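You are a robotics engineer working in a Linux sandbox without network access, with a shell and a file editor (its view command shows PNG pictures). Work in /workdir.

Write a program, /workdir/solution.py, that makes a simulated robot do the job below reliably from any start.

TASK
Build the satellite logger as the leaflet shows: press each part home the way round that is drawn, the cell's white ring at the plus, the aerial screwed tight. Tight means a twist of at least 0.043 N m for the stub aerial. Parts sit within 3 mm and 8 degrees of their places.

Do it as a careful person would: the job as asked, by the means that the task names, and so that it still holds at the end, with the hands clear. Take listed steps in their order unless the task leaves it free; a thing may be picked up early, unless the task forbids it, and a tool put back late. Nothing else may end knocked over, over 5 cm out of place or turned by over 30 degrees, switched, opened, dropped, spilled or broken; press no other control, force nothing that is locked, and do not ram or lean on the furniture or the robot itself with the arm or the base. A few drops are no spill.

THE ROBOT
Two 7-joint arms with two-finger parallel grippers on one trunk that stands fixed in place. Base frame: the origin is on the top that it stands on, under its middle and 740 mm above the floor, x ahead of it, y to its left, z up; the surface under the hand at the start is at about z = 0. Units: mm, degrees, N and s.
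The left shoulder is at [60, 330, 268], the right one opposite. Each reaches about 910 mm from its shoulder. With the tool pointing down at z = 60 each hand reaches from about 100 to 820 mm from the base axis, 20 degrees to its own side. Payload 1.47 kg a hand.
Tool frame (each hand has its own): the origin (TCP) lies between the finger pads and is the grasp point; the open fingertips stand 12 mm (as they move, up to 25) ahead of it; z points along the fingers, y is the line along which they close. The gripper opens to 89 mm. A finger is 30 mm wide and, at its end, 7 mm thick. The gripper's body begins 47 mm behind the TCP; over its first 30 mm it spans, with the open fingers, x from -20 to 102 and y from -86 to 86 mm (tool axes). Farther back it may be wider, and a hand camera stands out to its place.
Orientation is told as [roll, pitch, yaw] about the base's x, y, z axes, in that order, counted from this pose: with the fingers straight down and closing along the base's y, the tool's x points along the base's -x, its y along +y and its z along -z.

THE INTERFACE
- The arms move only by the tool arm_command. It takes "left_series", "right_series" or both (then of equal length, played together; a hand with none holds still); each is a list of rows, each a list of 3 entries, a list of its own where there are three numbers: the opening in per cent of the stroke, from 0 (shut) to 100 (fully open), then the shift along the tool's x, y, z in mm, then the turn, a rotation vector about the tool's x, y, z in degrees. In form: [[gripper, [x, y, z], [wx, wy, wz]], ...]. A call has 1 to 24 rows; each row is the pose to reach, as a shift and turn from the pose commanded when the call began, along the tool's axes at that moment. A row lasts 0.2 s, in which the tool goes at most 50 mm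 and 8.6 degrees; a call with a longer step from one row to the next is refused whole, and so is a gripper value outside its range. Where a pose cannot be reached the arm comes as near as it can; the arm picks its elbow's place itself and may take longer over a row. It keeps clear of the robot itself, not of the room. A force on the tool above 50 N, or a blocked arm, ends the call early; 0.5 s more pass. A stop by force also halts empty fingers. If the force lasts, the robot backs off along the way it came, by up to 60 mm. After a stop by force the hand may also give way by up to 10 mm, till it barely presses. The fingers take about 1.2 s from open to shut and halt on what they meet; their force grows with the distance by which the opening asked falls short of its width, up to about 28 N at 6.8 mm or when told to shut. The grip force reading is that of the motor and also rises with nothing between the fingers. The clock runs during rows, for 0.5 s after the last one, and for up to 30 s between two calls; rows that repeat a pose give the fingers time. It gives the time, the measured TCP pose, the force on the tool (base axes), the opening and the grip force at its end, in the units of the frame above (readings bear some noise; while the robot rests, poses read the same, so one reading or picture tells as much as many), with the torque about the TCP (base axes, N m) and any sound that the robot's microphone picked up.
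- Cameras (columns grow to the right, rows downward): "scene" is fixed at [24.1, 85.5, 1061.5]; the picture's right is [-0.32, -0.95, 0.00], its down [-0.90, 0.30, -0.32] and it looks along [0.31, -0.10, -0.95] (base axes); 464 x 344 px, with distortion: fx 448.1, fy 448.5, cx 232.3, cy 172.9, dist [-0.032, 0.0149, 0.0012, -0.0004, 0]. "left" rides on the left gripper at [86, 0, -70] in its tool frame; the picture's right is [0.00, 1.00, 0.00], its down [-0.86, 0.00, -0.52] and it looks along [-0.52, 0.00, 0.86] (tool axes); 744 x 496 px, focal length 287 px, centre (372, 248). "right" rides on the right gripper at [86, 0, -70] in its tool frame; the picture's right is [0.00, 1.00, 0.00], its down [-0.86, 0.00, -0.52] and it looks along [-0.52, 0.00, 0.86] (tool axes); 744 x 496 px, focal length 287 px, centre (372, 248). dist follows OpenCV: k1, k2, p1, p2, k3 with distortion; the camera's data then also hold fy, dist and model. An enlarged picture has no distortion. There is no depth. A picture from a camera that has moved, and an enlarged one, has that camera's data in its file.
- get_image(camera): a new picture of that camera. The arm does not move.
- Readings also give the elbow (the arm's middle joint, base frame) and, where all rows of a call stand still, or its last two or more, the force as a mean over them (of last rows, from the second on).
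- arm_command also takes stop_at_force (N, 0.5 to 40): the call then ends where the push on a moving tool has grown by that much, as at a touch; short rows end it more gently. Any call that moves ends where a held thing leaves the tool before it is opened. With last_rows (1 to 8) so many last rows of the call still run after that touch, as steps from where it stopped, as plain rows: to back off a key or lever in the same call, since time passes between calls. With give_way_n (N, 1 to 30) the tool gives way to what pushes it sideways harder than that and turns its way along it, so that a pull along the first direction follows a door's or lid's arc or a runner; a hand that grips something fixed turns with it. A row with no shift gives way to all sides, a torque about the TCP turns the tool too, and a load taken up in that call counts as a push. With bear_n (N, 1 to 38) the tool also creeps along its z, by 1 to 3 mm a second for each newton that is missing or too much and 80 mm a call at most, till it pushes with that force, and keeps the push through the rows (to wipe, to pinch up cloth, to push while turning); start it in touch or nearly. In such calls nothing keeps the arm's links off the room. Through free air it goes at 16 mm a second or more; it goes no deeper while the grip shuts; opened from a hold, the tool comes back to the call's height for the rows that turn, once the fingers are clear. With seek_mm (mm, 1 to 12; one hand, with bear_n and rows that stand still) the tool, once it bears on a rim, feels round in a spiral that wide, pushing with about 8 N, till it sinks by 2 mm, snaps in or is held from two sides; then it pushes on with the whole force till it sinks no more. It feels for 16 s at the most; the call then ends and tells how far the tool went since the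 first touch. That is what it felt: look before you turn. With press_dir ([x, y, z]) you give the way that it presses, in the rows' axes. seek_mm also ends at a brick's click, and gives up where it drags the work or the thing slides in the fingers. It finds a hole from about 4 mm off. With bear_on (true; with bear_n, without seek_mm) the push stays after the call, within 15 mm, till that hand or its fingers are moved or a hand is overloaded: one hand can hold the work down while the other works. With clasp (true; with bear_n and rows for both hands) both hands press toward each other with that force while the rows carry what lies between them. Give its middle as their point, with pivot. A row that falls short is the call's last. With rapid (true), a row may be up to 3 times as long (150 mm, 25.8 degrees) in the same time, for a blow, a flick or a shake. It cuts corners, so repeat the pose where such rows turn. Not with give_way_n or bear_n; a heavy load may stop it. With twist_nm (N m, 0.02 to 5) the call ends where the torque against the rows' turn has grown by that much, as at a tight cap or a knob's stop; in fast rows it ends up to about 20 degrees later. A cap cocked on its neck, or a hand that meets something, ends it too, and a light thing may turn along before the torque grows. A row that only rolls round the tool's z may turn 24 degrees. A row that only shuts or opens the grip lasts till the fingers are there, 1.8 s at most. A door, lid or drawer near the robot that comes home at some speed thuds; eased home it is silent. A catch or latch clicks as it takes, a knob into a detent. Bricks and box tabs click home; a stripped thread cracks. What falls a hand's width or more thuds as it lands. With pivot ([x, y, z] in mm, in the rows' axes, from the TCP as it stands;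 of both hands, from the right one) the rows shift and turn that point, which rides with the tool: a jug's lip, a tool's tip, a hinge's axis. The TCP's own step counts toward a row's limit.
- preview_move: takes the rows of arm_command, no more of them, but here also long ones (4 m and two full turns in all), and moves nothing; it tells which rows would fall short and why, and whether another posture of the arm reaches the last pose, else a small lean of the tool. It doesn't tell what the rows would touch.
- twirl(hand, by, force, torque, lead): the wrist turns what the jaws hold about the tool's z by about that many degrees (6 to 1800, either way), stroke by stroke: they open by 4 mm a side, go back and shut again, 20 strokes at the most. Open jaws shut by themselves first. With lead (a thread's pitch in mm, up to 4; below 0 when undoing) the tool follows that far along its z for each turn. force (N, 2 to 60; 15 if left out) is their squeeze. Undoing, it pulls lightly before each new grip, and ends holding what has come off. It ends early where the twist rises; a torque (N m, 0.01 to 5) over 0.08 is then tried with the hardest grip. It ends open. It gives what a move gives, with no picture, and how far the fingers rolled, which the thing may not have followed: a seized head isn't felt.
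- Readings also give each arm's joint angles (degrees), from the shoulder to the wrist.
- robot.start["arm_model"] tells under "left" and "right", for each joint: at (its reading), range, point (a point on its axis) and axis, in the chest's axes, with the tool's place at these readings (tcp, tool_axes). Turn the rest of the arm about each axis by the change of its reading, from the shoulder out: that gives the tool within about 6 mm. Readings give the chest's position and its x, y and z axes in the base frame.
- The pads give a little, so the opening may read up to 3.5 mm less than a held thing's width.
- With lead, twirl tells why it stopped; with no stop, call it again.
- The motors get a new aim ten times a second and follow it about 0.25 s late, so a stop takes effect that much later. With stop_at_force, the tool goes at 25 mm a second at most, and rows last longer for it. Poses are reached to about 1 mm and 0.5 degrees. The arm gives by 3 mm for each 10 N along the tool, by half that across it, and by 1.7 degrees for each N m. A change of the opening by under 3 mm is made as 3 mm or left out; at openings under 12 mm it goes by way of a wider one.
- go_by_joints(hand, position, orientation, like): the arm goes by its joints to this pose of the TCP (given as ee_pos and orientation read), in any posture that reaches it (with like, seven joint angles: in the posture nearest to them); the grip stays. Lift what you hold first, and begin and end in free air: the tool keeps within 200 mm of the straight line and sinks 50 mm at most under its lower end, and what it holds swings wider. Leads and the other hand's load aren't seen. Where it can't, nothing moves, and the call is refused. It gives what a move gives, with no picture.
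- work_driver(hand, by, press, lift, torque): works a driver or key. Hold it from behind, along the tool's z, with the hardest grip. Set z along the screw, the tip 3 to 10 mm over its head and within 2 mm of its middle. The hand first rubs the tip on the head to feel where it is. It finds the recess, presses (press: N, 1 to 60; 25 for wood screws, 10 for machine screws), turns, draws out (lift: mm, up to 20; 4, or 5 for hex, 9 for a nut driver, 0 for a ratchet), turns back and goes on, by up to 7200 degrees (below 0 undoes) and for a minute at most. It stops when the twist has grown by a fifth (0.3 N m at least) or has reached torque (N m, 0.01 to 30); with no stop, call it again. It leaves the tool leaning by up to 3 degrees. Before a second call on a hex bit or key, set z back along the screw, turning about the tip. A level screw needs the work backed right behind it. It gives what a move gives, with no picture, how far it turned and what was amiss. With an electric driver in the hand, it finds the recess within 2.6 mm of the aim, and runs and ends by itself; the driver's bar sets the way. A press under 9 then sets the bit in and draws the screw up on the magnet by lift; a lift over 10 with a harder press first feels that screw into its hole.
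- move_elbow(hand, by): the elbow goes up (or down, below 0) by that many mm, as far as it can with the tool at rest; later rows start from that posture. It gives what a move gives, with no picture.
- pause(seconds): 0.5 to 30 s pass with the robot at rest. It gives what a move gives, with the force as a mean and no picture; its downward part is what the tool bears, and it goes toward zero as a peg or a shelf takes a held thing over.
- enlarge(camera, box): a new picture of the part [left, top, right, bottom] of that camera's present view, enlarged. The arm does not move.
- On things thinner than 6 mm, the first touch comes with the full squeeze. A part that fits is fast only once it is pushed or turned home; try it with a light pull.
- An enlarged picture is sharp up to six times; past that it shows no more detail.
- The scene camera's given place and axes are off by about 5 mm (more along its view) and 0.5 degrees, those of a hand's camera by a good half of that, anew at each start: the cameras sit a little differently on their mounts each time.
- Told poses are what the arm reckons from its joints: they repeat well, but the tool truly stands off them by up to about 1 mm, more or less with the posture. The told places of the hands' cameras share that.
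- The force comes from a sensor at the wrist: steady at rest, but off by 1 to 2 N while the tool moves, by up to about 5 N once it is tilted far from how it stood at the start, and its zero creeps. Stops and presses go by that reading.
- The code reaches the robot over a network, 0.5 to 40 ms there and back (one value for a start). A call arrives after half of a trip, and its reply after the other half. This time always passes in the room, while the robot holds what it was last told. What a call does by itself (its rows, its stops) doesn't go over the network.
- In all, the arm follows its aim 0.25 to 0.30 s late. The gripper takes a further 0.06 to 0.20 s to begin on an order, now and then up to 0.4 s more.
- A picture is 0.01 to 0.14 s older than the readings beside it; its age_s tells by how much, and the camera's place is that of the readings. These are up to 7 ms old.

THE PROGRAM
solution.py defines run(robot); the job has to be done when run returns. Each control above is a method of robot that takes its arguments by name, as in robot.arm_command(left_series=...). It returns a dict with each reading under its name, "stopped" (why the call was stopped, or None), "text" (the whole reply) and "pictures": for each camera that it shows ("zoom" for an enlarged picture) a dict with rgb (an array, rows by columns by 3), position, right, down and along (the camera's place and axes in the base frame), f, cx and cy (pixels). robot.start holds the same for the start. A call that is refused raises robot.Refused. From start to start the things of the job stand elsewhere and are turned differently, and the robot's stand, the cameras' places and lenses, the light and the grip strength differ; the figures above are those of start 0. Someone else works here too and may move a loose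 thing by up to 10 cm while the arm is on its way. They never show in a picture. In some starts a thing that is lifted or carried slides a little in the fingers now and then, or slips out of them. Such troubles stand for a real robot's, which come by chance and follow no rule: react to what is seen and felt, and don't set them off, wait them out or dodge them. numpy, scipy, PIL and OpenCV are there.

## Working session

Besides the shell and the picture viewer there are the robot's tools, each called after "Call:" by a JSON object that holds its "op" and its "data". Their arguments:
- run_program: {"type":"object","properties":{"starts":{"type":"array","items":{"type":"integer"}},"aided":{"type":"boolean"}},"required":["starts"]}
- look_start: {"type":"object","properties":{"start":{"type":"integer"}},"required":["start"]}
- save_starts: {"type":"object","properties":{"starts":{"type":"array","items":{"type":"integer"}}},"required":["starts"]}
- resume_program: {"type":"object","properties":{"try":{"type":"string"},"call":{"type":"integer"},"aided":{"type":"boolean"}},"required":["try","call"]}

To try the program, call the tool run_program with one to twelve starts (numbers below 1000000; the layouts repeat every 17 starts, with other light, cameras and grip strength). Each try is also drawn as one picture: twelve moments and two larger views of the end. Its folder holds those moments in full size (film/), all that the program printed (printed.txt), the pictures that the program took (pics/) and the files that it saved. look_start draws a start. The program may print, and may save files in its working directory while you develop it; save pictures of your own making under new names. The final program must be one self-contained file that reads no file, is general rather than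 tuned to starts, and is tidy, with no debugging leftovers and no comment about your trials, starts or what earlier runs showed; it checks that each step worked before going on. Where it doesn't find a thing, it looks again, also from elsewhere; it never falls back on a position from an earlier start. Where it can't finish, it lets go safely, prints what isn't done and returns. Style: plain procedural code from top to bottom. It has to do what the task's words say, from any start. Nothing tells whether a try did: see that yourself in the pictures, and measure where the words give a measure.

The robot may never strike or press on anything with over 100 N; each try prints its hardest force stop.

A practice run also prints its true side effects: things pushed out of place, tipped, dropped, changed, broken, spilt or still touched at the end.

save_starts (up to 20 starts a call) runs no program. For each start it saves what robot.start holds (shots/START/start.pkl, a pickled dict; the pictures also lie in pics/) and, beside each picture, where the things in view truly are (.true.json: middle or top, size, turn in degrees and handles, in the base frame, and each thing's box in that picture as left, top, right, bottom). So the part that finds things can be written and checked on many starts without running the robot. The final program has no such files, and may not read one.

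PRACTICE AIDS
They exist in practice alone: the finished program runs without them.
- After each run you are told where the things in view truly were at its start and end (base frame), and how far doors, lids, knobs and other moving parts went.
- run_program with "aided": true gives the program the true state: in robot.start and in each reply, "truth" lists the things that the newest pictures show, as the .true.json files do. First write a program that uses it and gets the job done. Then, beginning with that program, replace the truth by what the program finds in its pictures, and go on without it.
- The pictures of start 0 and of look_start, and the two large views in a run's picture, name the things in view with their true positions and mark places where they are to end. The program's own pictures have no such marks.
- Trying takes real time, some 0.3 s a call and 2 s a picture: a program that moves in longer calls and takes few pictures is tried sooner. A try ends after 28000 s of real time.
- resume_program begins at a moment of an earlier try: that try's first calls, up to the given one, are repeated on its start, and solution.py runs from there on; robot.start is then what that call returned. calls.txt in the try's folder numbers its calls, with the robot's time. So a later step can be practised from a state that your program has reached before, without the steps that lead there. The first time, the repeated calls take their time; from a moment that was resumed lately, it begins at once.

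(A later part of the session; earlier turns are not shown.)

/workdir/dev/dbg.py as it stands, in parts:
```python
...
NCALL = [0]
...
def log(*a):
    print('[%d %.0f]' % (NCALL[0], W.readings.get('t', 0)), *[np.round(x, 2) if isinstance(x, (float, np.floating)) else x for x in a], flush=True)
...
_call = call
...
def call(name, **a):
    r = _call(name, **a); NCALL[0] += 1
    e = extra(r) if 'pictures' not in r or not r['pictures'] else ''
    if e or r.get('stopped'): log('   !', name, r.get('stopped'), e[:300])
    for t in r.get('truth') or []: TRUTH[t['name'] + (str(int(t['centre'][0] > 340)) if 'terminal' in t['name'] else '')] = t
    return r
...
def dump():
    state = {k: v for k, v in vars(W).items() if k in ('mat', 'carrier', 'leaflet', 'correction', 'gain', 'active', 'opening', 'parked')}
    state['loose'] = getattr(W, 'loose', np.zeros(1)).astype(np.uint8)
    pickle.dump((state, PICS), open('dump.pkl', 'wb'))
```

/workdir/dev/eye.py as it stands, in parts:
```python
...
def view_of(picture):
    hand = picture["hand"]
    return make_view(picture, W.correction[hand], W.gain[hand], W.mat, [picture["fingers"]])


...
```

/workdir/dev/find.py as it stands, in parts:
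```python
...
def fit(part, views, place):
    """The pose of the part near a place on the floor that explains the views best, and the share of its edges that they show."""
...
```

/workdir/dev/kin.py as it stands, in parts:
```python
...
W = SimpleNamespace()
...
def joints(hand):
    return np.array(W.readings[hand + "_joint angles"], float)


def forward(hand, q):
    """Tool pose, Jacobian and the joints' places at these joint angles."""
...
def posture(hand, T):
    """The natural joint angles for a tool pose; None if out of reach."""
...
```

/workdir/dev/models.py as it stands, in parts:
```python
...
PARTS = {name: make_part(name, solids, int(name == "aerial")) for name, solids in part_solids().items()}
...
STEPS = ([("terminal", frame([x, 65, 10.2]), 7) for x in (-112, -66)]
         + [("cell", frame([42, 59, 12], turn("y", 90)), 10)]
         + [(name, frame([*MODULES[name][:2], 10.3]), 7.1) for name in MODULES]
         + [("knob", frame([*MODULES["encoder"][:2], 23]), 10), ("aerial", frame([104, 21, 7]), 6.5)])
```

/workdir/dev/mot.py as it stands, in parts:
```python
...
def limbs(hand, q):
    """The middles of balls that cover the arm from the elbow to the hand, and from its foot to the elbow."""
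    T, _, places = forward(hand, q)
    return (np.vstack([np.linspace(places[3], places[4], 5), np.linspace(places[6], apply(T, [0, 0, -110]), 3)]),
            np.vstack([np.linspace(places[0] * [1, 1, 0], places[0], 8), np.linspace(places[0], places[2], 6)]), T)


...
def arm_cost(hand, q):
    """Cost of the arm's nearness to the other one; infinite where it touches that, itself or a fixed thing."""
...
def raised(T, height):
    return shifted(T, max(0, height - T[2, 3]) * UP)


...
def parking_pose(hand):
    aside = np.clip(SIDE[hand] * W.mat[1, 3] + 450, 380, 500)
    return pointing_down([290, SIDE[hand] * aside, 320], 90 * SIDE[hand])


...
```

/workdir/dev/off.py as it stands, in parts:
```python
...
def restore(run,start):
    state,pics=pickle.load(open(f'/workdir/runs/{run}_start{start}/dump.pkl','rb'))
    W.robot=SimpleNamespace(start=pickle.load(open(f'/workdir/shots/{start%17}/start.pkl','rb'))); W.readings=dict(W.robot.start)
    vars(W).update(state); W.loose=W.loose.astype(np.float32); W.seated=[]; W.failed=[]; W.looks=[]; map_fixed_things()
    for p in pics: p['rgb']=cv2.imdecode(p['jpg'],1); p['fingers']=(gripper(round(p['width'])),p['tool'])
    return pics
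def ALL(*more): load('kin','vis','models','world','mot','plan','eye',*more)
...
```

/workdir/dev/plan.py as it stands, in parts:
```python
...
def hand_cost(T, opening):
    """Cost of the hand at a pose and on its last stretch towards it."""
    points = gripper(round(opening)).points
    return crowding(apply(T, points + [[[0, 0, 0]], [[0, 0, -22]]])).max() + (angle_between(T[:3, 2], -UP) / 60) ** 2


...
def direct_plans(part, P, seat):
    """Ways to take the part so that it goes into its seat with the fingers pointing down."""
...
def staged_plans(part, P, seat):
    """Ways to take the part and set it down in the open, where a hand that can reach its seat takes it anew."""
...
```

```bash
cd /workdir; cut -c1-230 runs/023_start19/printed.txt | head -120
```

```text
[40 61] survey [338.32  32.98  -0.  ] [346.84  24.1   31.52] [524.32  32.82   0.01]
[50 86] inspect terminal [380.22 162.81  13.93] [379.96 162.93  14.24] share 0.85 0.47 tilt 91.1
[50 86] plan terminal right staged 8.84 to tilt 0.0 [ 363.   -104.01   15.5 ]
[55 101] pre [ 1.5 -0.1 -0.2 -1.1 -0.2  0.1] 0.84
[58 104] at [-0.1 -0.5  0.7 -0.1 -0.2 -0.1] p [366.  168.9  38.2] f [-0.8  0.5  0.4] tq [-0.08, -0.1, 0.02] w 25.6
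[59 105] shut p [366.  169.   38.4] f [-0.8  0.6  0.8] tq [-0.08, -0.11, 0.02] w 17.2 16.9
[65 116] held [-0.3  0.5  0.8  0.2 -0.8  0.1] 0.92 plain 0.88 diff 1.25
[76 125] down [-0.4  0.6 -1.5 -0.3  0.4  0.4] p [ 375.6 -126.2   33.7] f [ 1.8 -2.4  3.1] tq [0.13, 0.21, 0.12] w 17.2
[86 135] inspect terminal [ 363.68 -104.36   17.95] [ 363.61 -105.09   19.68] share 0.79 0.83 tilt 0.39
[86 135] plan terminal right direct 0.49 to tilt 0.25 [228.06  75.61  42.07]
[90 146] pre [ 0.1 -0.1  0.  -0.2  0.   0.1] 0.78
[95 150] at [-0.3 -0.3  0.1  0.3  0.1  0.2] p [ 363.  -105.    37.2] f [ 0.1 -0.3  0.2] tq [0.06, 0.01, 0.02] w 21.6
[96 152] shut p [ 363.  -105.    37.2] f [ 0.  -0.4  0.2] tq [0.07, 0.03, 0.02] w 13.2 12.8
[102 160] held [-0.9 -0.1 -0.7  0.1 -0.7  0.9] 0.68 plain 0.65 diff 1.53
[102 160] carrier [-0.5 -0.8  0.6 -0.1 -0.   0. ] 0.86
[108 166]   press [0.2 0.9 6.1] [0.1 0.2 0.4]
[109 167]   press [-0.  -0.3  3.2] [-0.2  0.8  0.3]
[110 167]   press [-0.   0.2  1.5] [-0.8 -1.   3.8]
[111 168]   press [0.1 0.3 1.3] [-2.  -4.1  9.8]
[112 169]   press [-0.   0.3  1.1] [-1.9 -4.8 15. ]
[113 170]   press [0.2 0.4 0.7] [-3.1 -6.3 21.1]
[114 170]   press [0.2 0.3 0.6] [-2.6 -7.6 26.9]
[115 171]   press [0.2 0.3 0.5] [-3.4 -7.4 29.9]
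[116 172]   press [0.2 0.2 0.3] [-3.  -8.5 35.9]
[117 173]   press [0.2 0.2 0.3] [-4.3 -7.8 41. ]
[118 174]   press [0.2 0.1 0.3] [-2.8 -6.1 41.6]
[119 174]   press [ 0.1 -0.3 -0. ] [-1.5 -5.2 42.5]
[123 177] carrier [ 0.1 -0.2  0.6  0.  -0.  -0. ] 0.81
[123 177] gap [ 0.1 -0.2  0.7  0.7 -0.1  0. ] 0.55
[126 179] carrier [-0.1  0.   0.8 -0.   0.  -0. ] 0.88
[126 179] gap [ 0.  -0.3  2.2  1.8  0.1 -0.2] 0.2
terminal: it does not sit home; trying again
[126 179] trouble p [224.4  69.1  80.5] f [0.1 0.7 0.1] tq [0.07, -0.02, 0.0] w 17.6
[139 196] inspect terminal [ 363.61 -105.09   19.68] [375.25 -98.07  28.73] share 0.01 -1.0 tilt 136.99
[160 226] survey [338.05  33.6   -0.  ] [346.47  23.08  31.52] [489.85 -46.77   0.01]
[172 257] inspect terminal [ 375.96 -264.02   14.61] [ 376.44 -264.57   14.51] share 0.77 0.91 tilt 90.53
[172 257] plan terminal right staged 8.75 to tilt 90.0 [ 362.02 -101.57   14.5 ]
[177 272] pre [ 0.2 -0.1  0.6  0.4  0.4 -0.5] 0.69
[183 277] at [-0.4 -0.6  0.2  0.1 -0.1 -0.1] p [ 374.9 -268.1   36. ] f [ 0.2 -0.5 -0.1] tq [0.07, 0.03, 0.02] w 25.6
[184 279] shut p [ 375.1 -268.1   36. ] f [ 0.3 -0.5 -0.3] tq [0.07, 0.04, 0.02] w 16.8 16.9
[189 287] held [-1.4  0.6 -0.7  0.3  4.   0.2] 0.54 plain 0.54 diff 1.96
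[195 293] down [ 0.1  1.   0.3 -0.  -0.1 -0.1] p [ 364.5 -106.8   36.3] f [-0.4 -0.3  1.7] tq [0.01, -0.01, 0.03] w 16.8
[205 302] inspect terminal [ 364.25 -105.18   15.45] [ 364.41 -105.97   14.27] share 0.74 0.93 tilt 90.58
[205 302] plan terminal right staged 6.84 to tilt 0.0 [ 366.   -105.01   15.5 ]
[210 317] pre [ 0.7 -0.1  0.1  0.1 -0.1  0.4] 0.86
[216 322] at [-0.8 -0.1  0.5  0.1 -0.   0. ] p [ 375.2 -123.3   35.3] f [ 2.1 -1.6  0.1] tq [0.12, 0.15, 0.11] w 25.6
[217 323] shut p [ 375.3 -123.2   35.3] f [ 2.2 -1.5  0.4] tq [0.13, 0.16, 0.11] w 16.8 16.9
[223 334] held [-0.5 -0.4  0.2 -0.   0.2 -0. ] 0.74 plain 0.73 diff 0.6
[231 341] down [-0.3  0.1  0.9  0.1 -0.3  0.1] p [ 377.  -124.    40.3] f [ 1.2 -1.6  1.2] tq [0.11, 0.16, 0.04] w 16.8
[241 351] inspect terminal [ 366.37 -104.95   20.33] [ 366.66 -106.1    19.76] share 0.88 0.89 tilt 0.11
[241 351] plan terminal right direct 0.48 to tilt 0.0 [227.71  74.69  41.72]
[245 361] pre [ 0.3  0.3  0.   0.  -0.1  0. ] 0.8
[251 366] at [-0.2 -0.5  0.4 -0.2  0.1 -0.3] p [ 366.2 -106.1   36.9] f [ 0.3 -0.2 -0.3] tq [0.02, 0.04, 0.03] w 22.0
[252 368] shut p [ 366.2 -106.1   36.8] f [ 0.4 -0.2 -0.3] tq [0.03, 0.06, 0.03] w 12.8 12.8
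[257 376]    ! arm_command stopped in row 2 (right hand): the force on the tool changed by as much as was asked; the commanded pose now lies on the row's line, as far along as the tool got stopped in row 2 (right hand): the force 
terminal: stopped on the way; trying again
[257 376] trouble p [228.3  74.1  84.4] f [ 0.5 -0.1  0.4] tq [0.04, 0.05, 0.02] w 12.8
[262 386]    ! arm_command stopped in row 18 (right hand): the force on the tool changed by as much as was asked; the commanded pose now lies on the row's line, as far along as the tool got stopped in row 18 (right hand): the forc
[272 395] inspect terminal [240.3 141.2  36.8] [241.1  141.08  19.34] share 0.8 0.86 tilt 0.17
[272 395] plan terminal right direct 0.72 to tilt 0.0 [227.71  74.69  41.72]
[277 407] pre [-0.1 -0.2  0.2 -0.1 -0.5 -0. ] 0.91
[283 412] at [ 0.  -0.2  0.3  0.1  0.1 -0. ] p [240.8 141.1  36.8] f [ 0.2  0.1 -0.2] tq [-0.02, 0.05, 0.02] w 22.0
[284 413] shut p [240.8 141.1  36.7] f [ 0.3 -0.3  0.1] tq [0.03, 0.06, 0.02] w 12.8 12.8
[288 419]    ! arm_command stopped in row 2 (right hand): the force on the tool changed by as much as was asked; the commanded pose now lies on the row's line, as far along as the tool got stopped in row 2 (right hand): the force 
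terminal: stopped on the way; trying again
[288 419] trouble p [228.8  75.8  84.1] f [ 0.1 -0.7  1.2] tq [0.04, 0.02, 0.02] w 12.8
[293 428]    ! arm_command stopped in row 18 (right hand): the force on the tool changed by as much as was asked; the commanded pose now lies on the row's line, as far along as the tool got stopped in row 18 (right hand): the forc
[306 444] inspect terminal [240.4 140.8  36.9] [242.49 138.77  16.48] share 0.3 0.05 tilt 174.58
[328 475] survey [338.18  33.39  -0.  ] [346.47  23.08  31.52] [490.05 -66.8    0.03]
[336 497] inspect terminal [ 167.99 -312.35   12.02] [ 166.91 -312.28   12.04] share 0.5 0.17 tilt 129.61
[345 509] inspect terminal [241.75 141.21  19.52] [240.79 141.68  18.79] share 0.87 0.16 tilt 0.12
[345 509] plan terminal left direct 2.57 to tilt 0.0 [227.71  74.69  41.72]
[350 524] pre [ 0.5 -0.   0.1 -0.1 -0.3 -0.1] 0.85
[356 530] at [-0.  -0.  -0.4  0.2 -0.2  0.3] p [241.2 141.7  37.6] f [-0.3  0.2  0.6] tq [-0.05, -0.05, -0.01] w 21.6
[357 531] shut p [241.3 141.6  37.6] f [-0.3  0.3  0.8] tq [-0.05, -0.05, 0.0] w 13.2 12.8
[361 537]    ! arm_command stopped in row 2 (left hand): the force on the tool changed by as much as was asked; the commanded pose now lies on the row's line, as far along as the tool got stopped in row 2 (left hand): the force on
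terminal: stopped on the way; trying again
[361 537] trouble p [227.9  74.3  85. ] f [-0.5  0.3  1.7] tq [-0.01, -0.1, 0.0] w 12.8
[366 547]    ! arm_command stopped in row 18 (left hand): the force on the tool changed by as much as was asked; the commanded pose now lies on the row's line, as far along as the tool got stopped in row 18 (left hand): the force 
[380 564] inspect terminal [299.4 149.9  37.4] [299.16 150.42  19.08] share 0.91 0.32 tilt 0.31
[380 564] plan terminal left direct 2.32 to tilt 0.0 [227.71  74.69  41.72]
[385 578] pre [-0.2  0.1  0.2 -0.1 -0.6  0.1] 0.9
[391 583] at [-0.5 -0.8 -0.  -0.1 -0.  -0.3] p [298.1 151.2  37.6] f [ 0.  -0.2  0.2] tq [0.02, 0.0, 0.01] w 22.0
[392 584] shut p [298.1 151.2  37.6] f [-0.1 -0.1  0.3] tq [0.01, -0.01, 0.0] w 12.8 12.8
[396 592]    ! arm_command stopped in row 3 (left hand): the force on the tool changed by as much as was asked; the commanded pose now lies on the row's line, as far along as the tool got stopped in row 3 (left hand): the force on
terminal: stopped on the way; trying again
[396 592] trouble p [228.   74.6  85. ] f [-0.3 -0.1  1.3] tq [0.01, -0.02, 0.0] w 12.8
[401 601]    ! arm_command stopped in row 18 (left hand): the force on the tool changed by as much as was asked; the commanded pose now lies on the row's line, as far along as the tool got stopped in row 18 (left hand): the force 
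[413 613] inspect terminal [372.3 164.2  37.7] [372.62 165.04  19.1 ] share 0.82 0.27 tilt 0.09
[413 613] plan terminal left direct 1.16 to tilt 0.0 [227.71  74.69  41.72]
[418 626] pre [-0.2  0.3  0.2  0.  -0.4  0. ] 0.9
[420 628] at [ 0.6  0.3 -0.4  0.1  0.2 -0.1] p [372.9 165.   38. ] f [-0.5 -0.1 -0.1] tq [0.0, -0.08, 0.0] w 21.6
[421 629] shut p [372.8 165.   38. ] f [-0.3 -0.1  0.2] tq [0.0, -0.05, 0.0] w 12.8 12.8
[425 635]    ! arm_command stopped in row 2 (left hand): the force on the tool changed by as much as was asked; the commanded pose now lies on the row's line, as far along as the tool got stopped in row 2 (left hand): the force on
terminal: stopped on the way; trying again
[425 635] trouble p [229.7  74.6  85.4] f [-0.4  0.   1.8] tq [0.02, -0.06, 0.01] w 12.8
[430 645]    ! arm_command stopped in row 18 (left hand): the force on the tool changed by as much as was asked; the commanded pose now lies on the row's line, as far along as the tool got stopped in row 18 (left hand): the force 
[445 663] inspect terminal [400.6 211.7  38.1] [400.3  212.55  19.31] share 0.9 0.39 tilt 0.29
[445 663] plan terminal left direct 2.61 to tilt 0.0 [227.71  74.69  41.72]
[452 680] pre [-0.1  0.2  0.  -0.  -0.2  0. ] 0.83
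[458 685] at [ 0.2  0.7 -0.2 -0.2 -0.3 -0.1] p [401.2 213.6  38.6] f [-0.3 -0.1  0.3] tq [0.0, -0.05, 0.0] w 21.6
[459 686] shut p [401.  213.6  38.5] f [-0.3 -0.1  0.3] tq [0.0, -0.05, 0.0] w 12.8 12.8
[463 692]    ! arm_command stopped in row 2 (left hand): the force on the tool changed by as much as was asked; the commanded pose now lies on the row's line, as far along as the tool got stopped in row 2 (left hand): the force on
terminal: stopped on the way; trying again
[463 692] trouble p [229.4  73.9  86.1] f [0.1 0.  1.1] tq [0.02, -0.05, 0.01] w 12.8
[468 702]    ! arm_command stopped in row 17 (left hand): the force on the tool changed by as much as was asked; the commanded pose now lies on the row's line, as far along as the tool got stopped in row 17 (left hand): the force 
[481 717] inspect terminal [433.5 162.5  38.7] [432.24 163.22  19.3 ] share 0.82 0.37 tilt 0.13
[481 717] plan terminal left direct 5.73 to tilt 0.0 [227.71  74.69  41.72]
[488 734] pre [-0.5  0.4  0.2  0.1  0.7 -0. ] 0.9
[494 739] at [-0.1  0.6  0.2  0.   0.1 -0.1] p [426.  163.5  38.4] f [-0.2  0.1  0.3] tq [-0.03, -0.03, 0.01] w 21.2
[495 741] shut p [426.1 162.6  38.4] f [-0.3 -0.1  0.2] tq [-0.01, -0.05, 0.0] w 13.2 12.8
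[499 747]    ! arm_command stopped in row 2 (left hand): the force on the tool changed by as much as was asked; the commanded pose now lies on the row's line, as far along as the tool got stopped in row 2 (left hand): the force on
terminal: stopped on the way; trying again
[499 747] trouble p [222.3  73.2  85.4] f [-0.1  0.   0.9] tq [-0.01, -0.02, 0.0] w 13.2
[504 758]    ! arm_command stopped in row 18 (left hand): the force on the tool changed by as much as was asked; the commanded pose now lies on the row's line, as far along as the tool got stopped in row 18 (left hand): the force 
[514 770] inspect terminal [ 365.  -105.    38.3] [ 371.09 -103.65   23.18] share 0.5 0.49 tilt 178.05
[536 800] survey [338.31  33.06  -0.01] [346.47  23.08  31.52] [490.2  -67.11   0.04]
[543 818] inspect terminal [ 371.05 -104.15   23.72] [ 370.59 -104.08   19.55] share 0.84 0.86 tilt 0.12
[543 818] plan terminal right direct 0.48 to tilt 0.0 [227.71  74.69  41.72]
[547 829] pre [ 0.  -0.2  0.1 -0.1 -0.1  0. ] 0.79
```

```bash
cd /workdir; cut -c1-200 runs/023_start18/printed.txt | grep -v '  press' | head -190
```

```text
[46 78] survey [337.43  33.09  -0.  ] [308.47  31.88  31.5 ] [523.59  92.6    0.  ]
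[53 99] inspect terminal [474.6  -67.34  15.66] [474.62 -66.84  14.36] share 0.83 0.95 tilt 90.14
[53 99] plan terminal right staged 6.96 to tilt 0.0 [437.    38.99  15.5 ]
[58 114] pre [-0.3 -0.1  0.1 -0.1  0.   0.1] 0.88
[64 119] at [-0.9  1.   0.7  0.  -0.4  0. ] p [458.4 -77.1  36.8] f [-0.1  0.2  0.2] tq [-0.03, 0.04, -0.03] w 25.5
[65 121] shut p [458.6 -77.   37.3] f [0.1 0.1 0.5] tq [-0.04, 0.02, -0.03] w 16.8 16.9
[72 132] held [-0.7  0.7  2.7  0.6 -2.4  0. ] 0.64 plain 0.55 diff 3.66
[78 138] down [-0.2 -0.2 -0.2 -0.   0.1  0.1] p [450.4  17.8  39.8] f [-0.4 -0.4  2.9] tq [0.01, 0.08, 0.07] w 16.8
[88 148] inspect terminal [437.13  39.26  19.24] [438.78  36.27  19.35] share 0.9 0.9 tilt 0.34
[88 148] plan terminal left direct 0.58 to tilt 0.15 [373.67 143.75  41.87]
[94 163] pre [-0.3  1.4  0.1  0.  -0.2  0. ] 0.9
[98 166] at [ 0.9 -0.1  0.6 -0.2  0.4  0. ] p [439.1  34.8  36.4] f [ 0.1 -0.2 -0.1] tq [0.03, 0.02, 0.0] w 21.6
[99 168] shut p [439.3  34.9  37.5] f [ 0.2 -0.3  0. ] tq [0.05, 0.04, -0.01] w 12.9 12.8
[104 174] held [-0.5 -0.2  1.  -0.5 -0.   0.5] 0.69 plain 0.67 diff 1.15
[104 174] carrier [ 1.1  0.1  0.2 -0.  -0.  -0.1] 0.88
[120 187]    ! arm_command None heard: snap
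[126 192] carrier [-0.2 -0.5  0.2 -0.  -0.   0.4] 0.84
[126 192] gap [-0.   0.  -0.4  0.4 -0.2 -0.2] 0.71
[126 192] DONE terminal
[135 209] inspect terminal [ 205.45 -292.69   14.83] [ 205.87 -293.13   14.39] share 0.84 0.91 tilt 90.68
[135 209] plan terminal left staged 9.1 to tilt 0.0 [436.   -63.99  15.5 ]
[140 222] pre [-1.1 -0.2  1.2  0.1  0.   0.4] 0.87
[143 225] at [-0.   0.2  0.5 -0.  -0.4 -0.2] p [ 224.5 -283.    35.9] f [-0.4 -0.3 -0.2] tq [0.04, -0.02, -0.02] w 26.4
[144 226] shut p [ 224.4 -283.    35.8] f [-0.5 -0.4 -0.1] tq [0.05, -0.04, -0.02] w 16.8 16.9
[150 237] held [-1.7 -0.2  2.4 -0.3  0.6 -0.1] 0.78 plain 0.73 diff 3.02
[158 244] down [ 0.   0.  -0.6 -0.1 -0.3  0.1] p [448.3 -42.6  39.6] f [-0.3  0.4  1.5] tq [0.0, -0.01, -0.01] w 16.8
[168 256] inspect terminal [436.   -63.97  18.9 ] [437.03 -62.87  19.33] share 0.85 0.82 tilt 0.19
[168 256] plan terminal left direct 0.58 to tilt 0.0 [372.87  97.2   41.7 ]
[172 266] pre [ 0.3  0.1  0.1 -0.2 -0.7  0.1] 0.89
[175 269] at [-0.1  0.1  0.5  0.1  0.2  0.2] p [437.  -62.9  36.5] f [-0.2  0.   0. ] tq [-0.01, -0.03, 0.0] w 21.9
[176 270] shut p [437.  -62.9  36.5] f [-0.1  0.   0. ] tq [-0.01, -0.01, 0.0] w 12.9 12.8
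[181 277] held [ 0.1  0.3  0.6  0.1 -0.5  0.6] 0.74 plain 0.74 diff 0.78
[181 277] carrier [-0.1  0.2  0.1  0.   0.   0. ] 0.84
[197 290]    ! arm_command None heard: snap
[203 294] carrier [ 0.1 -0.3  0.4  0.  -0.   0.1] 0.83
[203 294] gap [-0.  -0.  -0.5  0.4 -0.  -0.1] 0.69
[203 294] DONE terminal
[212 307] inspect cell [ 440.81 -206.96   16.68] [ 440.57 -207.69   16.46] share 0.79 0.85 tilt 89.57
[212 307] plan cell right direct 1.58 to tilt 0.0 [367.18 -10.7   43.5 ]
[216 318] pre [ 0.2  0.   0.1 -0.1  0.1 -0. ] 0.75
[222 323] at [ 0.3 -0.3 -0.  -0.5  0.  -0. ] p [ 440.4 -206.7   37.4] f [ 0.  -0.2  0.2] tq [0.03, 0.01, 0.0] w 27.3
[223 324] shut p [ 440.3 -206.7   36.9] f [ 0.1 -0.3  0.3] tq [0.04, 0.02, 0.0] w 18.0 18.4
[228 331] held [ 0.1 -0.5 -1.8  0.1  0.8  0.7] 0.75 plain 0.75 diff 2.26
[228 331] carrier [-1.6 -0.6  0.5 -0.  -0.1  0. ] 0.79
[238 340]    ! arm_command None heard: snap
[242 343] carrier [-0.4  0.1  0.5 -0.  -0.  -0. ] 0.72
[242 343] gap [-0.3  0.2 -0.1 -0.1  0.6  0.4] 0.8
[242 343] DONE cell
[250 360] inspect receiver [169.58 130.25  11.16] [168.64 130.55  10.32] share 0.64 0.31 tilt 1.25
[250 360] plan receiver right direct 1.0 to tilt 0.0 [330.38  63.07  41.8 ]
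[254 370] pre [-0.   0.4 -0.1  0.5  0.2  0.1] 0.69
[260 376] at [ 1.2 -1.7 -0.1 -0.   0.4  0.1] p [165.8 130.9  30.2] f [0.1 0.1 0.2] tq [-0.01, 0.02, 0.01] w 36.9
[261 377] shut p [166.7 130.2  30.1] f [0.2 0.  0.3] tq [0.0, 0.02, 0.0] w 27.9 28.0
[267 386] held [-1.7 -0.4  1.1 -0.1 -0.7 -0. ] 0.6 plain 0.6 diff 2.38
[267 386] carrier [ 0.4 -0.1  0.1 -0.   0.   0. ] 0.87
[276 394]    ! arm_command None heard: snap
[282 399] carrier [-0.1  0.1  0.2 -0.   0.   0. ] 0.86
[282 399] gap [-0.  -0.   0.3  1.3  0.2 -0.2] 0.68
[282 399] DONE receiver
[292 423] inspect controller [326.44 395.62  14.04] [326.52 395.72  14.58] share 0.67 0.81 tilt 0.58
[292 423] plan controller left direct 1.21 to tilt 0.0 [332.12 114.8   41.8 ]
[296 434] pre [-0.1  0.2 -0.1 -0.1 -0.3  0.2] 0.75
[300 438] at [-0.4 -0.2 -0.1  0.1 -0.2  0.2] p [326.7 395.6  38.1] f [0.2 0.  0. ] tq [0.01, 0.04, 0.01] w 30.0
[301 440] shut p [326.8 395.6  38.3] f [0.  0.  0.7] tq [0.0, 0.02, 0.0] w 21.3 21.0
[307 448] held [-1.3  0.7 -0.1 -0.7 -0.3  0.4] 0.58 plain 0.58 diff 1.95
[307 448] carrier [ 1.3  0.4  0.3  0.  -0.1 -0.1] 0.91
[317 457]    ! arm_command None heard: snap
[321 459] carrier [-0.1 -0.1  0.2 -0.  -0.1  0. ] 0.93
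[321 459] gap [-0.2  0.3  0.5  0.3 -0.7  0.4] 0.69
[321 459] DONE controller
[329 474] inspect radio [381.15 292.51  15.89] [381.11 292.53  15.97] share 0.73 0.89 tilt 0.24
[329 474] plan radio left direct 0.47 to tilt 0.0 [315.21 -34.46  41.8 ]
[333 484] pre [ 0.2 -0.4  0.1 -0.2 -0.1 -0. ] 0.92
[339 489] at [ 0.5 -0.4  0.1 -0.1 -0.4  0. ] p [382.6 294.   37.6] f [-0.2  0.   0.2] tq [0.0, -0.03, 0.0] w 41.1
[340 490] shut p [382.5 293.9  37.6] f [ 0.1 -0.2  0.2] tq [0.02, 0.02, 0.0] w 32.1 32.0
[346 499] held [-2.6 -0.   0.5  0.7 -0.6  1. ] 0.86 plain 0.8 diff 3.19
[346 499] carrier [ 0.4  0.4  0.4  0.  -0.  -0. ] 0.8
[355 508]    ! arm_command None heard: snap
[360 512] carrier [ 0.1 -0.3  0.5  0.  -0.   0. ] 0.8
[360 512] gap [-0.2 -0.1  0.6  0.3  0.7  0.7] 0.87
[360 512] DONE radio
[368 527] inspect sensor [332.34 205.45  19.11] [333.11 205.77  18.86] share 0.78 0.77 tilt 0.34
[368 527] plan sensor left direct 0.43 to tilt 0.0 [321.15  11.07  41.8 ]
[373 540] pre [ 0.3 -0.2 -0.1 -0.2  0.2 -0.1] 0.79
[379 545] at [-0.4 -0.4 -0.3 -0.3 -0.2  0.1] p [333.2 205.8  41.6] f [-0.1  0.1 -0.3] tq [-0.01, 0.0, -0.01] w 31.5
[380 547] shut p [333.1 205.8  41.6] f [-0.1  0.3  0. ] tq [-0.05, 0.0, -0.01] w 21.9 22.0
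[385 553] held [ 0.   0.2 -0.1 -0.  -0.8  0.3] 0.72 plain 0.71 diff 0.46
[385 553] carrier [ 0.2  0.   0.2  0.   0.  -0. ] 0.75
[396 562]    ! arm_command None heard: snap
[401 566] carrier [-0.   0.1  0.3 -0.  -0.   0. ] 0.73
[401 566] gap [-0.1 -0.   0.3 -0.3 -0.7 -0. ] 0.75
[401 566] DONE sensor
[410 585] inspect display [251.85 277.12  18.06] [252.64 275.7   19.59] share 0.72 0.69 tilt 0.34
[410 585] plan display right direct 1.59 to tilt 0.0 [269.1  52.7  41.8]
[416 600] pre [-1.5 -0.8 -0.  -0.2  0.2 -0. ] 0.72
[422 605] at [-0.2  0.  -0.   0.1  0.2  0.4] p [252.  277.2  40.8] f [0.5 0.  0. ] tq [0.0, 0.08, 0.0] w 44.7
[423 607] shut p [252.1 277.2  40.9] f [ 0.7 -0.4  0.2] tq [-0.01, 0.1, 0.01] w 35.1 35.3
[428 613] held [-0.2 -0.   0.1  0.6  0.2  0.2] 0.7 plain 0.69 diff 0.49
[428 613] carrier [-1.6 -0.5  0.2  0.   0.   0.1] 0.95
[436 621]    ! arm_command None heard: snap
[441 624] carrier [-0.2  0.1  0.3  0.   0.  -0. ] 0.95
[441 624] gap [-0.  -0.2  0.4  1.   1.2 -0.7] 0.78
[441 624] DONE display
memory: stopped on the way; trying again
[446 639] trouble p [309.7 179.  147.7] f [ 0.6 -0.2 -0.2] tq [0.01, 0.1, 0.0] w 88.8
[456 658] inspect memory [205.5  197.49  14.31] [204.52 197.77  14.05] share 0.85 0.63 tilt 47.03
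[456 658] plan memory right staged 5.41 to tilt 0.0 [317.48 208.09  16.3 ]
memory: stopped on the way; trying again
[461 672] trouble p [290.1 131.5 173. ] f [ 0.8 -0.3  0.2] tq [0.05, 0.13, 0.0] w 32.7
[472 685] inspect memory [204.52 197.77  14.05] [204.64 197.72  13.88] share 0.81 0.64 tilt 46.82
[472 685] plan memory right staged 5.41 to tilt 0.0 [317.48 208.09  16.3 ]
memory: stopped on the way; trying again
[477 700] trouble p [289.9 131.4 172.6] f [ 0.7 -0.2 -0.2] tq [0.03, 0.11, 0.0] w 32.7
memory: stopped on the way; trying again
[482 706] trouble p [307.4 179.  147.8] f [ 0.4 -0.5 -0.1] tq [0.06, 0.08, -0.01] w 88.5
[491 714] inspect memory [204.64 197.72  13.88] [204.1 199.2  13.7] share 0.78 0.64 tilt 46.87
[491 714] plan memory right staged 5.27 to tilt 0.0 [317.48 208.09  16.3 ]
memory: stopped on the way; trying again
[494 724] trouble p [176.4 156.1 142.6] f [ 0.4  0.  -0.2] tq [0.01, 0.07, 0.0] w 32.4
[504 734] inspect memory [204.1 199.2  13.7] [204.58 197.65  13.96] share 0.84 0.66 tilt 46.99
[504 734] plan memory right staged 5.41 to tilt 0.0 [317.48 208.09  16.3 ]
memory: stopped on the way; trying again
[509 747] trouble p [289.4 131.6 172.6] f [ 0.2 -0.2 -0.1] tq [0.02, 0.06, 0.0] w 32.4
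[520 760] inspect memory [204.58 197.65  13.96] [204.47 197.77  13.71] share 0.82 0.56 tilt 46.87
[520 760] plan memory right staged 5.41 to tilt 0.0 [317.48 208.09  16.3 ]
memory: stopped on the way; trying again
[525 774] trouble p [290.  131.  173.2] f [ 0.   0.2 -0.2] tq [-0.03, 0.02, -0.02] w 32.4
memory: stopped on the way; trying again
[530 780] trouble p [307.5 179.  148.1] f [ 0.3 -0.2 -0.5] tq [0.03, 0.07, -0.01] w 88.8
[539 788] inspect memory [204.47 197.77  13.71] [203.93 199.08  13.78] share 0.78 0.62 tilt 46.87
[539 788] plan memory right staged 5.27 to tilt 0.0 [317.48 208.09  16.3 ]
memory: stopped on the way; trying again
[542 798] trouble p [175.7 155.8 142.8] f [ 0.3 -0.3 -0.6] tq [0.03, 0.07, -0.01] w 32.7
[552 809] inspect memory [203.93 199.08  13.78] [204.55 197.64  13.96] share 0.84 0.66 tilt 47.01
[552 809] plan memory right staged 5.41 to tilt 0.0 [317.48 208.09  16.3 ]
memory: stopped on the way; trying again
[557 823] trouble p [289.6 130.9 173.4] f [ 0.3 -0.3 -0.3] tq [0.03, 0.05, 0.0] w 32.7
[568 836] inspect memory [204.55 197.64  13.96] [204.69 197.62  14.16] share 0.8 0.62 tilt 46.85
[568 836] plan memory right staged 5.4 to tilt 0.0 [317.48 208.09  16.3 ]
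memory: stopped on the way; trying again
[573 850] trouble p [289.8 131.5 173.7] f [ 0.3 -0.2 -0.7] tq [0.03, 0.06, 0.0] w 32.7
memory: stopped on the way; trying again
[578 857] trouble p [307.9 178.9 148.2] f [ 0.3 -0.2 -0.5] tq [0.03, 0.05, 0.0] w 88.8
Stopped: all attempts failed. Not done: memory, charger, encoder, knob, aerial
```

```bash
cd /workdir; ls runs/023_start18 | head; sed -n '440,475p' runs/023_start18/calls.txt | cut -c1-400; cat dev/t10.py
```

```text
calls.txt
dump.pkl
film
film.png
pics
printed.txt
solution.py
440 624.4 s arm_command
441 624.4 s enlarge
442 634.6 s arm_command
443 635.5 s arm_command
444 637.4 s go_by_joints
445 639.3 s go_by_joints
446 639.3 s enlarge
447 640.4 s arm_command
448 641.1 s arm_command
449 650.1 s arm_command
450 652.4 s go_by_joints
451 654.4 s go_by_joints
452 654.4 s enlarge
453 655.7 s go_by_joints
454 655.7 s enlarge
455 657.8 s go_by_joints
456 657.8 s enlarge
457 664.9 s arm_command
458 667.9 s go_by_joints
459 669.6 s go_by_joints
460 670.8 s go_by_joints
461 672.0 s go_by_joints
462 673.2 s arm_command
463 673.9 s arm_command
464 675.2 s arm_command
465 677.6 s go_by_joints
466 679.6 s go_by_joints
467 681.6 s go_by_joints
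468 681.6 s enlarge
469 683.8 s go_by_joints
470 683.8 s enlarge
471 685.1 s go_by_joints
472 685.2 s enlarge
473 691.4 s arm_command
474 694.0 s go_by_joints
475 696.4 s go_by_joints

def run(robot):
    W.robot, W.readings = robot, dict(robot.start)
    vars(W).update(STATE); W.loose = np.zeros(CELLS, np.float32); W.seated, W.failed, W.looks = [], [], []
    map_fixed_things()
    h = 'right'
    W.opening[h] = 0
    T0 = pointing_down([330, -172, 85], 90)
    def down(T, low=81):
        zero = force(h)
        for k in range(12):
            e = T[:2, 3] - tool(h)[:2, 3]
            shift(h, np.r_[0.6 * e, -0.9])
            if (force(h) - zero)[2] > 1.5 or tool(h)[2, 3] < low: break
        log('  down', st(h))
        return zero
    for off in ([0, 0], [0.7, 0], [-0.7, 0], [0, 0.7], [0, -0.7], [0, 1.4], [0, -1.4], [-1.4, 0], [1.4, 0], [0, 2.1], [0, -2.1], [1, 1], [-1, 1], [1, -1], [-1, -1]):
        settle(h, shifted(T0, [*off, 0]))
        zero = down(shifted(T0, [*off, 0]))
        shift(h, (85 - tool(h)[2, 3]) * UP)
    for off in ([2, 0], [0, 2.5], [-2, -2]):
        settle(h, shifted(T0, [*off, 0]))
        zero = down(shifted(T0, [*off, 0]))
        r = keep_still(h, 3, bear_n=6, seek_mm=3)
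        log('seek', st(h), extra(r))
        shift(h, (85 - tool(h)[2, 3]) * UP)
```

```bash
cd /workdir; cut -c1-200 runs/023_start17/printed.txt | grep -v '  press' | head -80
```

```text
[40 62] survey [337.49 -67.47  -0.  ] [309.1  -67.91  31.51] [510.5  -47.52   0.01]
[47 81] inspect terminal [ 445.78 -216.7    14.58] [ 445.71 -216.64   14.29] share 0.72 0.96 tilt 89.7
[47 81] plan terminal right staged 7.07 to tilt 0.0 [437.   -86.01  15.5 ]
[52 96] pre [ 0.2  0.1  0.   0.5 -0.2 -0.1] 0.77
[56 99] at [-0.1 -0.3  0.1  0.1 -0.2 -0.1] p [ 426.7 -218.4   37.8] f [ 0.  -1.1 -1.4] tq [0.12, -0.15, 0.11] w 25.6
[57 100] shut p [ 426.4 -218.4   37.6] f [ 0.2 -0.7 -1.5] tq [0.09, -0.15, 0.08] w 17.2 16.9
[63 112] held [ 0.9  0.9  0.7  0.4 -2.2  0.4] 0.66 plain 0.64 diff 1.27
[71 118] down [-0.2  0.1  0.7 -0.   0.1 -0.1] p [ 438.  -109.1   40.5] f [-0.2  0.4  2.5] tq [-0.12, 0.07, 0.07] w 17.2
[81 130] inspect terminal [437.2  -86.06  20.14] [437.02 -86.91  19.33] share 0.79 0.9 tilt 0.2
[81 130] plan terminal right direct 0.54 to tilt 0.25 [374.02  44.09  42.25]
[85 141] pre [ 0.2  0.5  0.1  0.   0.2 -0.1] 0.84
[91 146] at [ 0.5 -1.  -0.1 -0.  -0.2 -0. ] p [437.3 -86.4  37.1] f [-0.2  0.1  0.4] tq [-0.01, -0.02, -0.01] w 22.0
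[92 147] shut p [437.6 -87.1  37.2] f [-0.2  0.   0.3] tq [0.01, -0.02, -0.01] w 12.8 12.8
[97 154] held [ 0.3 -0.4  0.1 -0.3 -0.7  0.4] 0.73 plain 0.7 diff 0.47
[97 154] carrier [-0.1  0.2  0.4 -0.  -0.1  0.1] 0.89
[118 171] carrier [-0.2 -0.2 -0.   0.   0.  -0.1] 0.9
[118 171] gap [ 0.  -0.   0.7  1.1  0.9 -0.5] 0.62
[121 173] carrier [ 0.1 -0.1  0.1  0.   0.   0. ] 0.9
[121 173] gap [ 0.  -0.1  0.7  0.6  0.1  0.5] 0.79
[121 173] DONE terminal
[129 190] inspect terminal [ 230.72 -254.81   12.3 ] [ 232.68 -256.81   14.37] share 0.79 0.99 tilt 91.12
[129 190] plan terminal right staged 6.63 to tilt 0.0 [ 436.   -212.01   15.5 ]
[133 202] pre [ 0.1 -0.1 -0.2 -0.1  0.   0.1] 0.86
[139 207] at [-0.5 -0.2  0.3 -0.1  0.2 -0.4] p [ 236.5 -276.8   36.7] f [0.9 1.3 1.1] tq [-0.22, 0.07, 0.15] w 25.6
[140 209] shut p [ 236.8 -277.5   36.7] f [1.  1.2 1.1] tq [-0.23, 0.08, 0.17] w 17.2 16.9
[146 220] held [-0.8  0.8 -0.1  0.7 -0.4 -0.6] 0.74 plain 0.72 diff 1.29
[154 227] down [-0.1  0.2  0.5 -0.   0.   0. ] p [ 437.  -235.6   40.3] f [-0.9  1.1  3.1] tq [-0.14, 0.01, 0.01] w 17.2
[164 237] inspect terminal [ 436.08 -212.21   19.92] [ 436.61 -212.81   19.61] share 0.85 0.91 tilt 0.36
[164 237] plan terminal right direct 0.43 to tilt 0.0 [374.08  -1.62  41.71]
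[169 251] pre [ 0.1  0.3  0.2 -0.3  0.6 -0. ] 0.86
[175 256] at [-0.2  0.3  0.  -0.2  0.3 -0.2] p [ 436.  -213.4   37.3] f [0.  0.5 0.4] tq [-0.06, 0.03, 0.0] w 21.6
[176 258] shut p [ 436.  -213.3   37.3] f [0.1 0.3 0.6] tq [-0.02, 0.04, -0.01] w 12.8 12.8
[181 264] held [ 0.1 -0.4  0.9 -0.3 -0.4  0.2] 0.65 plain 0.64 diff 1.02
[181 264] carrier [ 0.2  0.1  0.4  0.  -0.   0. ] 0.81
[198 278]    ! arm_command None heard: snap
[204 283] carrier [-0.   0.1  0.5  0.  -0.   0.1] 0.85
[204 283] gap [-0.  -0.  -0.5  0.5  0.3 -0. ] 0.75
[204 283] DONE terminal
[213 297] inspect cell [ 366.79 -336.71   16.47] [ 366.29 -326.89   16.59] share 0.8 0.89 tilt 89.8
[213 297] plan cell right direct 1.24 to tilt 0.0 [ 368.36 -109.74   43.51]
[217 308] pre [-0.2 -0.  -0.1 -0.   1.   0. ] 0.7
[222 312] at [-0.5  0.1 -0.   0.2  0.3  0.2] p [ 364.8 -327.1   37.9] f [-0.4  0.9  0.5] tq [-0.11, -0.06, 0.0] w 27.6
[223 313] shut p [ 364.8 -327.1   37.9] f [-0.3  0.9  0.4] tq [-0.1, -0.07, -0.01] w 18.0 18.4
[228 320] held [ 0.8 -0.  -0.3  0.   0.5  0.3] 0.9 plain 0.9 diff 1.14
[228 320] carrier [-0.2 -0.3 -0.1  0.   0.  -0.1] 0.76
[234 325]    ! arm_command None heard: snap
[238 328] carrier [ 0.4  0.1  0.  -0.   0.   0. ] 0.67
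[238 328] gap [-0.9  0.1 -0.1  0.   0.5 -0. ] 0.8
[238 328] DONE cell
[247 347] inspect receiver [202.82 299.11  18.78] [202.63 298.53  19.08] share 0.67 0.63 tilt 0.8
[247 347] plan receiver right direct 2.45 to tilt 0.0 [332.02 -37.98  41.81]
receiver: no clear way for the arm; trying again
[249 354] trouble p [ 290.1 -500.3  320.3] f [-0.6  0.6  0.4] tq [-0.09, -0.06, 0.0] w 42.8
[262 369] inspect receiver [202.63 298.53  19.08] [202.4  298.8   18.52] share 0.64 0.66 tilt 0.76
[262 369] plan receiver right direct 2.47 to tilt 0.0 [332.02 -37.98  41.81]
receiver: no clear way for the arm; trying again
[267 382] trouble p [ 290.2 -500.4  320.1] f [-0.4  0.8  0.1] tq [-0.13, -0.04, -0.01] w 42.8
[278 395] inspect receiver [202.4  298.8   18.52] [202.77 299.12  18.34] share 0.61 0.58 tilt 1.27
[278 395] plan receiver right direct 2.47 to tilt 0.0 [332.02 -37.98  41.81]
receiver: no clear way for the arm; trying again
[280 402] trouble p [ 289.9 -499.7  320.2] f [-0.6  0.6  0.2] tq [-0.09, -0.08, 0.01] w 42.8
[290 411] inspect receiver [202.77 299.12  18.34] [202.53 298.85  18.34] share 0.66 0.6 tilt 0.89
[290 411] plan receiver right direct 2.46 to tilt 0.0 [332.02 -37.98  41.81]
receiver: no clear way for the arm; trying again
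[292 418] trouble p [ 289.9 -500.2  320.1] f [-0.2  0.9  0.4] tq [-0.13, -0.02, 0.01] w 42.8
[305 433] inspect receiver [202.53 298.85  18.34] [202.45 298.7   17.97] share 0.65 0.67 tilt 0.86
[305 433] plan receiver right direct 2.46 to tilt 0.0 [332.02 -37.98  41.81]
receiver: no clear way for the arm; trying again
[310 446] trouble p [ 290.1 -500.4  320. ] f [-0.1  0.8  0.3] tq [-0.13, -0.01, 0.0] w 42.8
[321 458] inspect receiver [202.45 298.7   17.97] [202.65 299.08  18.14] share 0.6 0.63 tilt 1.1
[321 458] plan receiver right direct 2.47 to tilt 0.0 [332.02 -37.98  41.81]
receiver: no clear way for the arm; trying again
[323 465] trouble p [ 289.8 -499.7  319.8] f [-0.1  0.9  0.3] tq [-0.14, -0.01, 0.0] w 42.8
[333 475] inspect receiver [202.65 299.08  18.14] [202.68 298.53  18.93] share 0.67 0.64 tilt 0.88
[333 475] plan receiver right direct 2.45 to tilt 0.0 [332.02 -37.98  41.81]
receiver: no clear way for the arm; trying again
[335 481] trouble p [ 290.5 -499.9  320.3] f [0.1 0.9 0.1] tq [-0.14, 0.01, 0.0] w 42.8
[348 496] inspect receiver [202.68 298.53  18.93] [202.41 298.66  18.01] share 0.64 0.67 tilt 0.88
[348 496] plan receiver right direct 2.46 to tilt 0.0 [332.02 -37.98  41.81]
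receiver: no clear way for the arm; trying again
```

```bash
cd /workdir; python3 - <<'E'
import re
s=open('dev/dbg.py').read()
s=s.replace("""    r = _call(name, **a); NCALL[0] += 1
""","""    try: r = _call(name, **a)
    except W.robot.Refused as e:
        log('   REFUSED', name, str(e)[:400], {k: np.round(v, 0) for k, v in a.items() if k in ('position', 'like')}, joints(a.get('hand', W.active)))
        raise
    NCALL[0] += 1
""")
s=s.replace("log('   !', name, r.get('stopped'), e[:300])","log('   !', name, str(r.get('stopped'))[:110], e[:200] if not r.get('stopped') else '')")
s=s.replace("""    state['loose']""","""    state['seated'] = [(p.name, s) for p, s in W.seated]
    state['loose']""")
open('dev/dbg.py','w').write(s)
E
cat > tmp/r1.py <<'E'
exec(open('dev/off.py').read()); ALL('find')
pics=restore('023',17)
W.readings['right_ee_pos']=[290,-500,320]
print(W.parked)
part=PARTS['receiver']
print([ (p['call'],np.round(p['tool'][:3,3])) for p in pics if 240<p['call']<250])
views=[view_of(p) for p in pics if 240<p['call']<=247]
P,share=fit(part,views,np.array([202.,299,8]))
print(P,share)
W.active='left'
seat=W.carrier@STEPS[3][1]
plans=list(direct_plans(part,P,seat))+list(staged_plans(part,P,seat))
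plans.sort(key=lambda p:p.cost)
seen=set()
for p in plans:
    k=(p.hand,p.direct,round(p.grasp[0,0],2),round(p.grasp[1,0],2))
    if k in seen: continue
    seen.add(k); T=p.start@p.grasp
    print(p.hand,p.direct,round(p.cost,2),T[:3,3],T[:3,0],T[:3,2],posture(p.hand,T))
p=plans[0]; T=p.start@p.grasp
for h in (30,60,100,130,170,220,280,350):
    q=posture('right',raised(T,h)); outer,inner,TT=limbs('right',q)
    print(h,q,arm_cost('right',q),cdist(np.vstack([outer,TT[:3,3]]),W.parked['left']).min(), hand_cost(raised(T,h),40))
print(forward('left',posture('left',parking_pose('left')))[2])
E
python3 tmp/r1.py
```

```text
{'left': array([[-117.66,  283.87,  502.52],
       [ -34.13,  305.6 ,  518.59],
       [  49.4 ,  327.34,  534.65],
       [ 132.93,  349.07,  550.72],
       [ 216.47,  370.81,  566.78],
       [ 290.01,  389.95,  469.8 ],
       [ 290.01,  389.98,  449.9 ],
       [ 290.  ,  390.  ,  430.  ]]), 'right': array([[ -51.98, -247.03,  531.16],
       [  18.23, -298.98,  540.05],
       [  88.45, -350.94,  548.94],
       [ 158.66, -402.9 ,  557.83],
       [ 228.87, -454.85,  566.72],
       [ 290.05, -500.02,  469.66],
       [ 290.03, -500.01,  449.76],
       [ 290.01, -500.01,  429.86]])}
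[(243, array([228., 363., 148.])), (245, array([260., 257., 148.])), (247, array([367., 283., 148.]))]
[[  0.91   0.41  -0.01 202.22]
 [ -0.41   0.91   0.01 297.58]
 [  0.01  -0.01   1.    17.28]
 [  0.     0.     0.     1.  ]] 0.6705587194414566
right True 2.45 [202.06 297.82  37.83] [ 0.91 -0.41  0.01] [ 0.01 -0.01 -1.  ] [ 77.43  46.88  -0.    80.19  -0.73  53.47 102.17]
right True 2.64 [202.06 297.82  38.19] [ 0.41  0.91 -0.01] [ 0.01 -0.01 -1.  ] [77.42 46.84 -0.   80.2  -0.73 53.5  12.16]
right True 3.01 [202.06 297.82  38.19] [-0.41 -0.91  0.01] [ 0.01 -0.01 -1.  ] [  77.42   46.87   -0.     80.14   -0.73   53.53 -167.83]
left False 4.32 [205.81 296.14  40.28] [ 0.79 -0.36 -0.49] [-0.45  0.2  -0.87] [ 17.16 -13.67  -0.   167.33  -3.8   55.57  -4.28]
right False 4.88 [201.02 295.55  39.03] [0.4  0.88 0.25] [ 0.11  0.22 -0.97] [ 77.86  38.2   -0.   100.39  -8.07  27.49  18.81]
right False 4.92 [202.06 297.82  37.83] [ 0.91 -0.41  0.01] [ 0.01 -0.01 -1.  ] [ 77.43  46.88  -0.    80.19  -0.73  53.47 102.17]
right False 5.02 [201.02 295.55  39.03] [-0.4  -0.88 -0.25] [ 0.11  0.22 -0.97] [  77.86   38.22   -0.    100.34   -8.07   27.51 -161.19]
30 [ 77.43  46.88  -0.    80.19  -0.73  53.47 102.17] 1.47500526970204 242.79369062809164 0.0019821208184615012
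60 [ 77.43  44.88  -0.    79.77  -0.71  55.88 102.14] 1.7635558418543564 230.28675051227674 0.00017578056418050334
100 [ 77.44  41.68   0.    78.36  -0.67  60.48 102.08] 2.286366489447375 212.11252898762297 0.0001757805641788351
130 [ 77.45  39.82   0.    76.43  -0.65  64.28 102.04] 2.8395989984080496 196.94360088868106 0.0001757805641788351
170 [ 77.45  37.99   0.    72.81  -0.62  69.72 101.98] inf 168.4543312107362 0.0001757805641788351
220 [ 77.46  37.1   -0.    66.06  -0.6   77.37 101.9 ] inf 140.61517713495286 0.0001757805641788351
280 [ 77.48  38.68  -0.    53.66  -0.59  88.18 101.81] inf 127.29073995497012 0.0001757805641788351Traceback (most recent call last):
  File "/workdir/tmp/r1.py", line 22, in <module>
    q=posture('right',raised(T,h)); outer,inner,TT=limbs('right',q)
                                                   ~~~~~^^^^^^^^^^^
  File "<string>", line 38, in limbs
  File "<string>", line 81, in forward
TypeError: unsupported operand type(s) for -: 'NoneType' and 'list'
```

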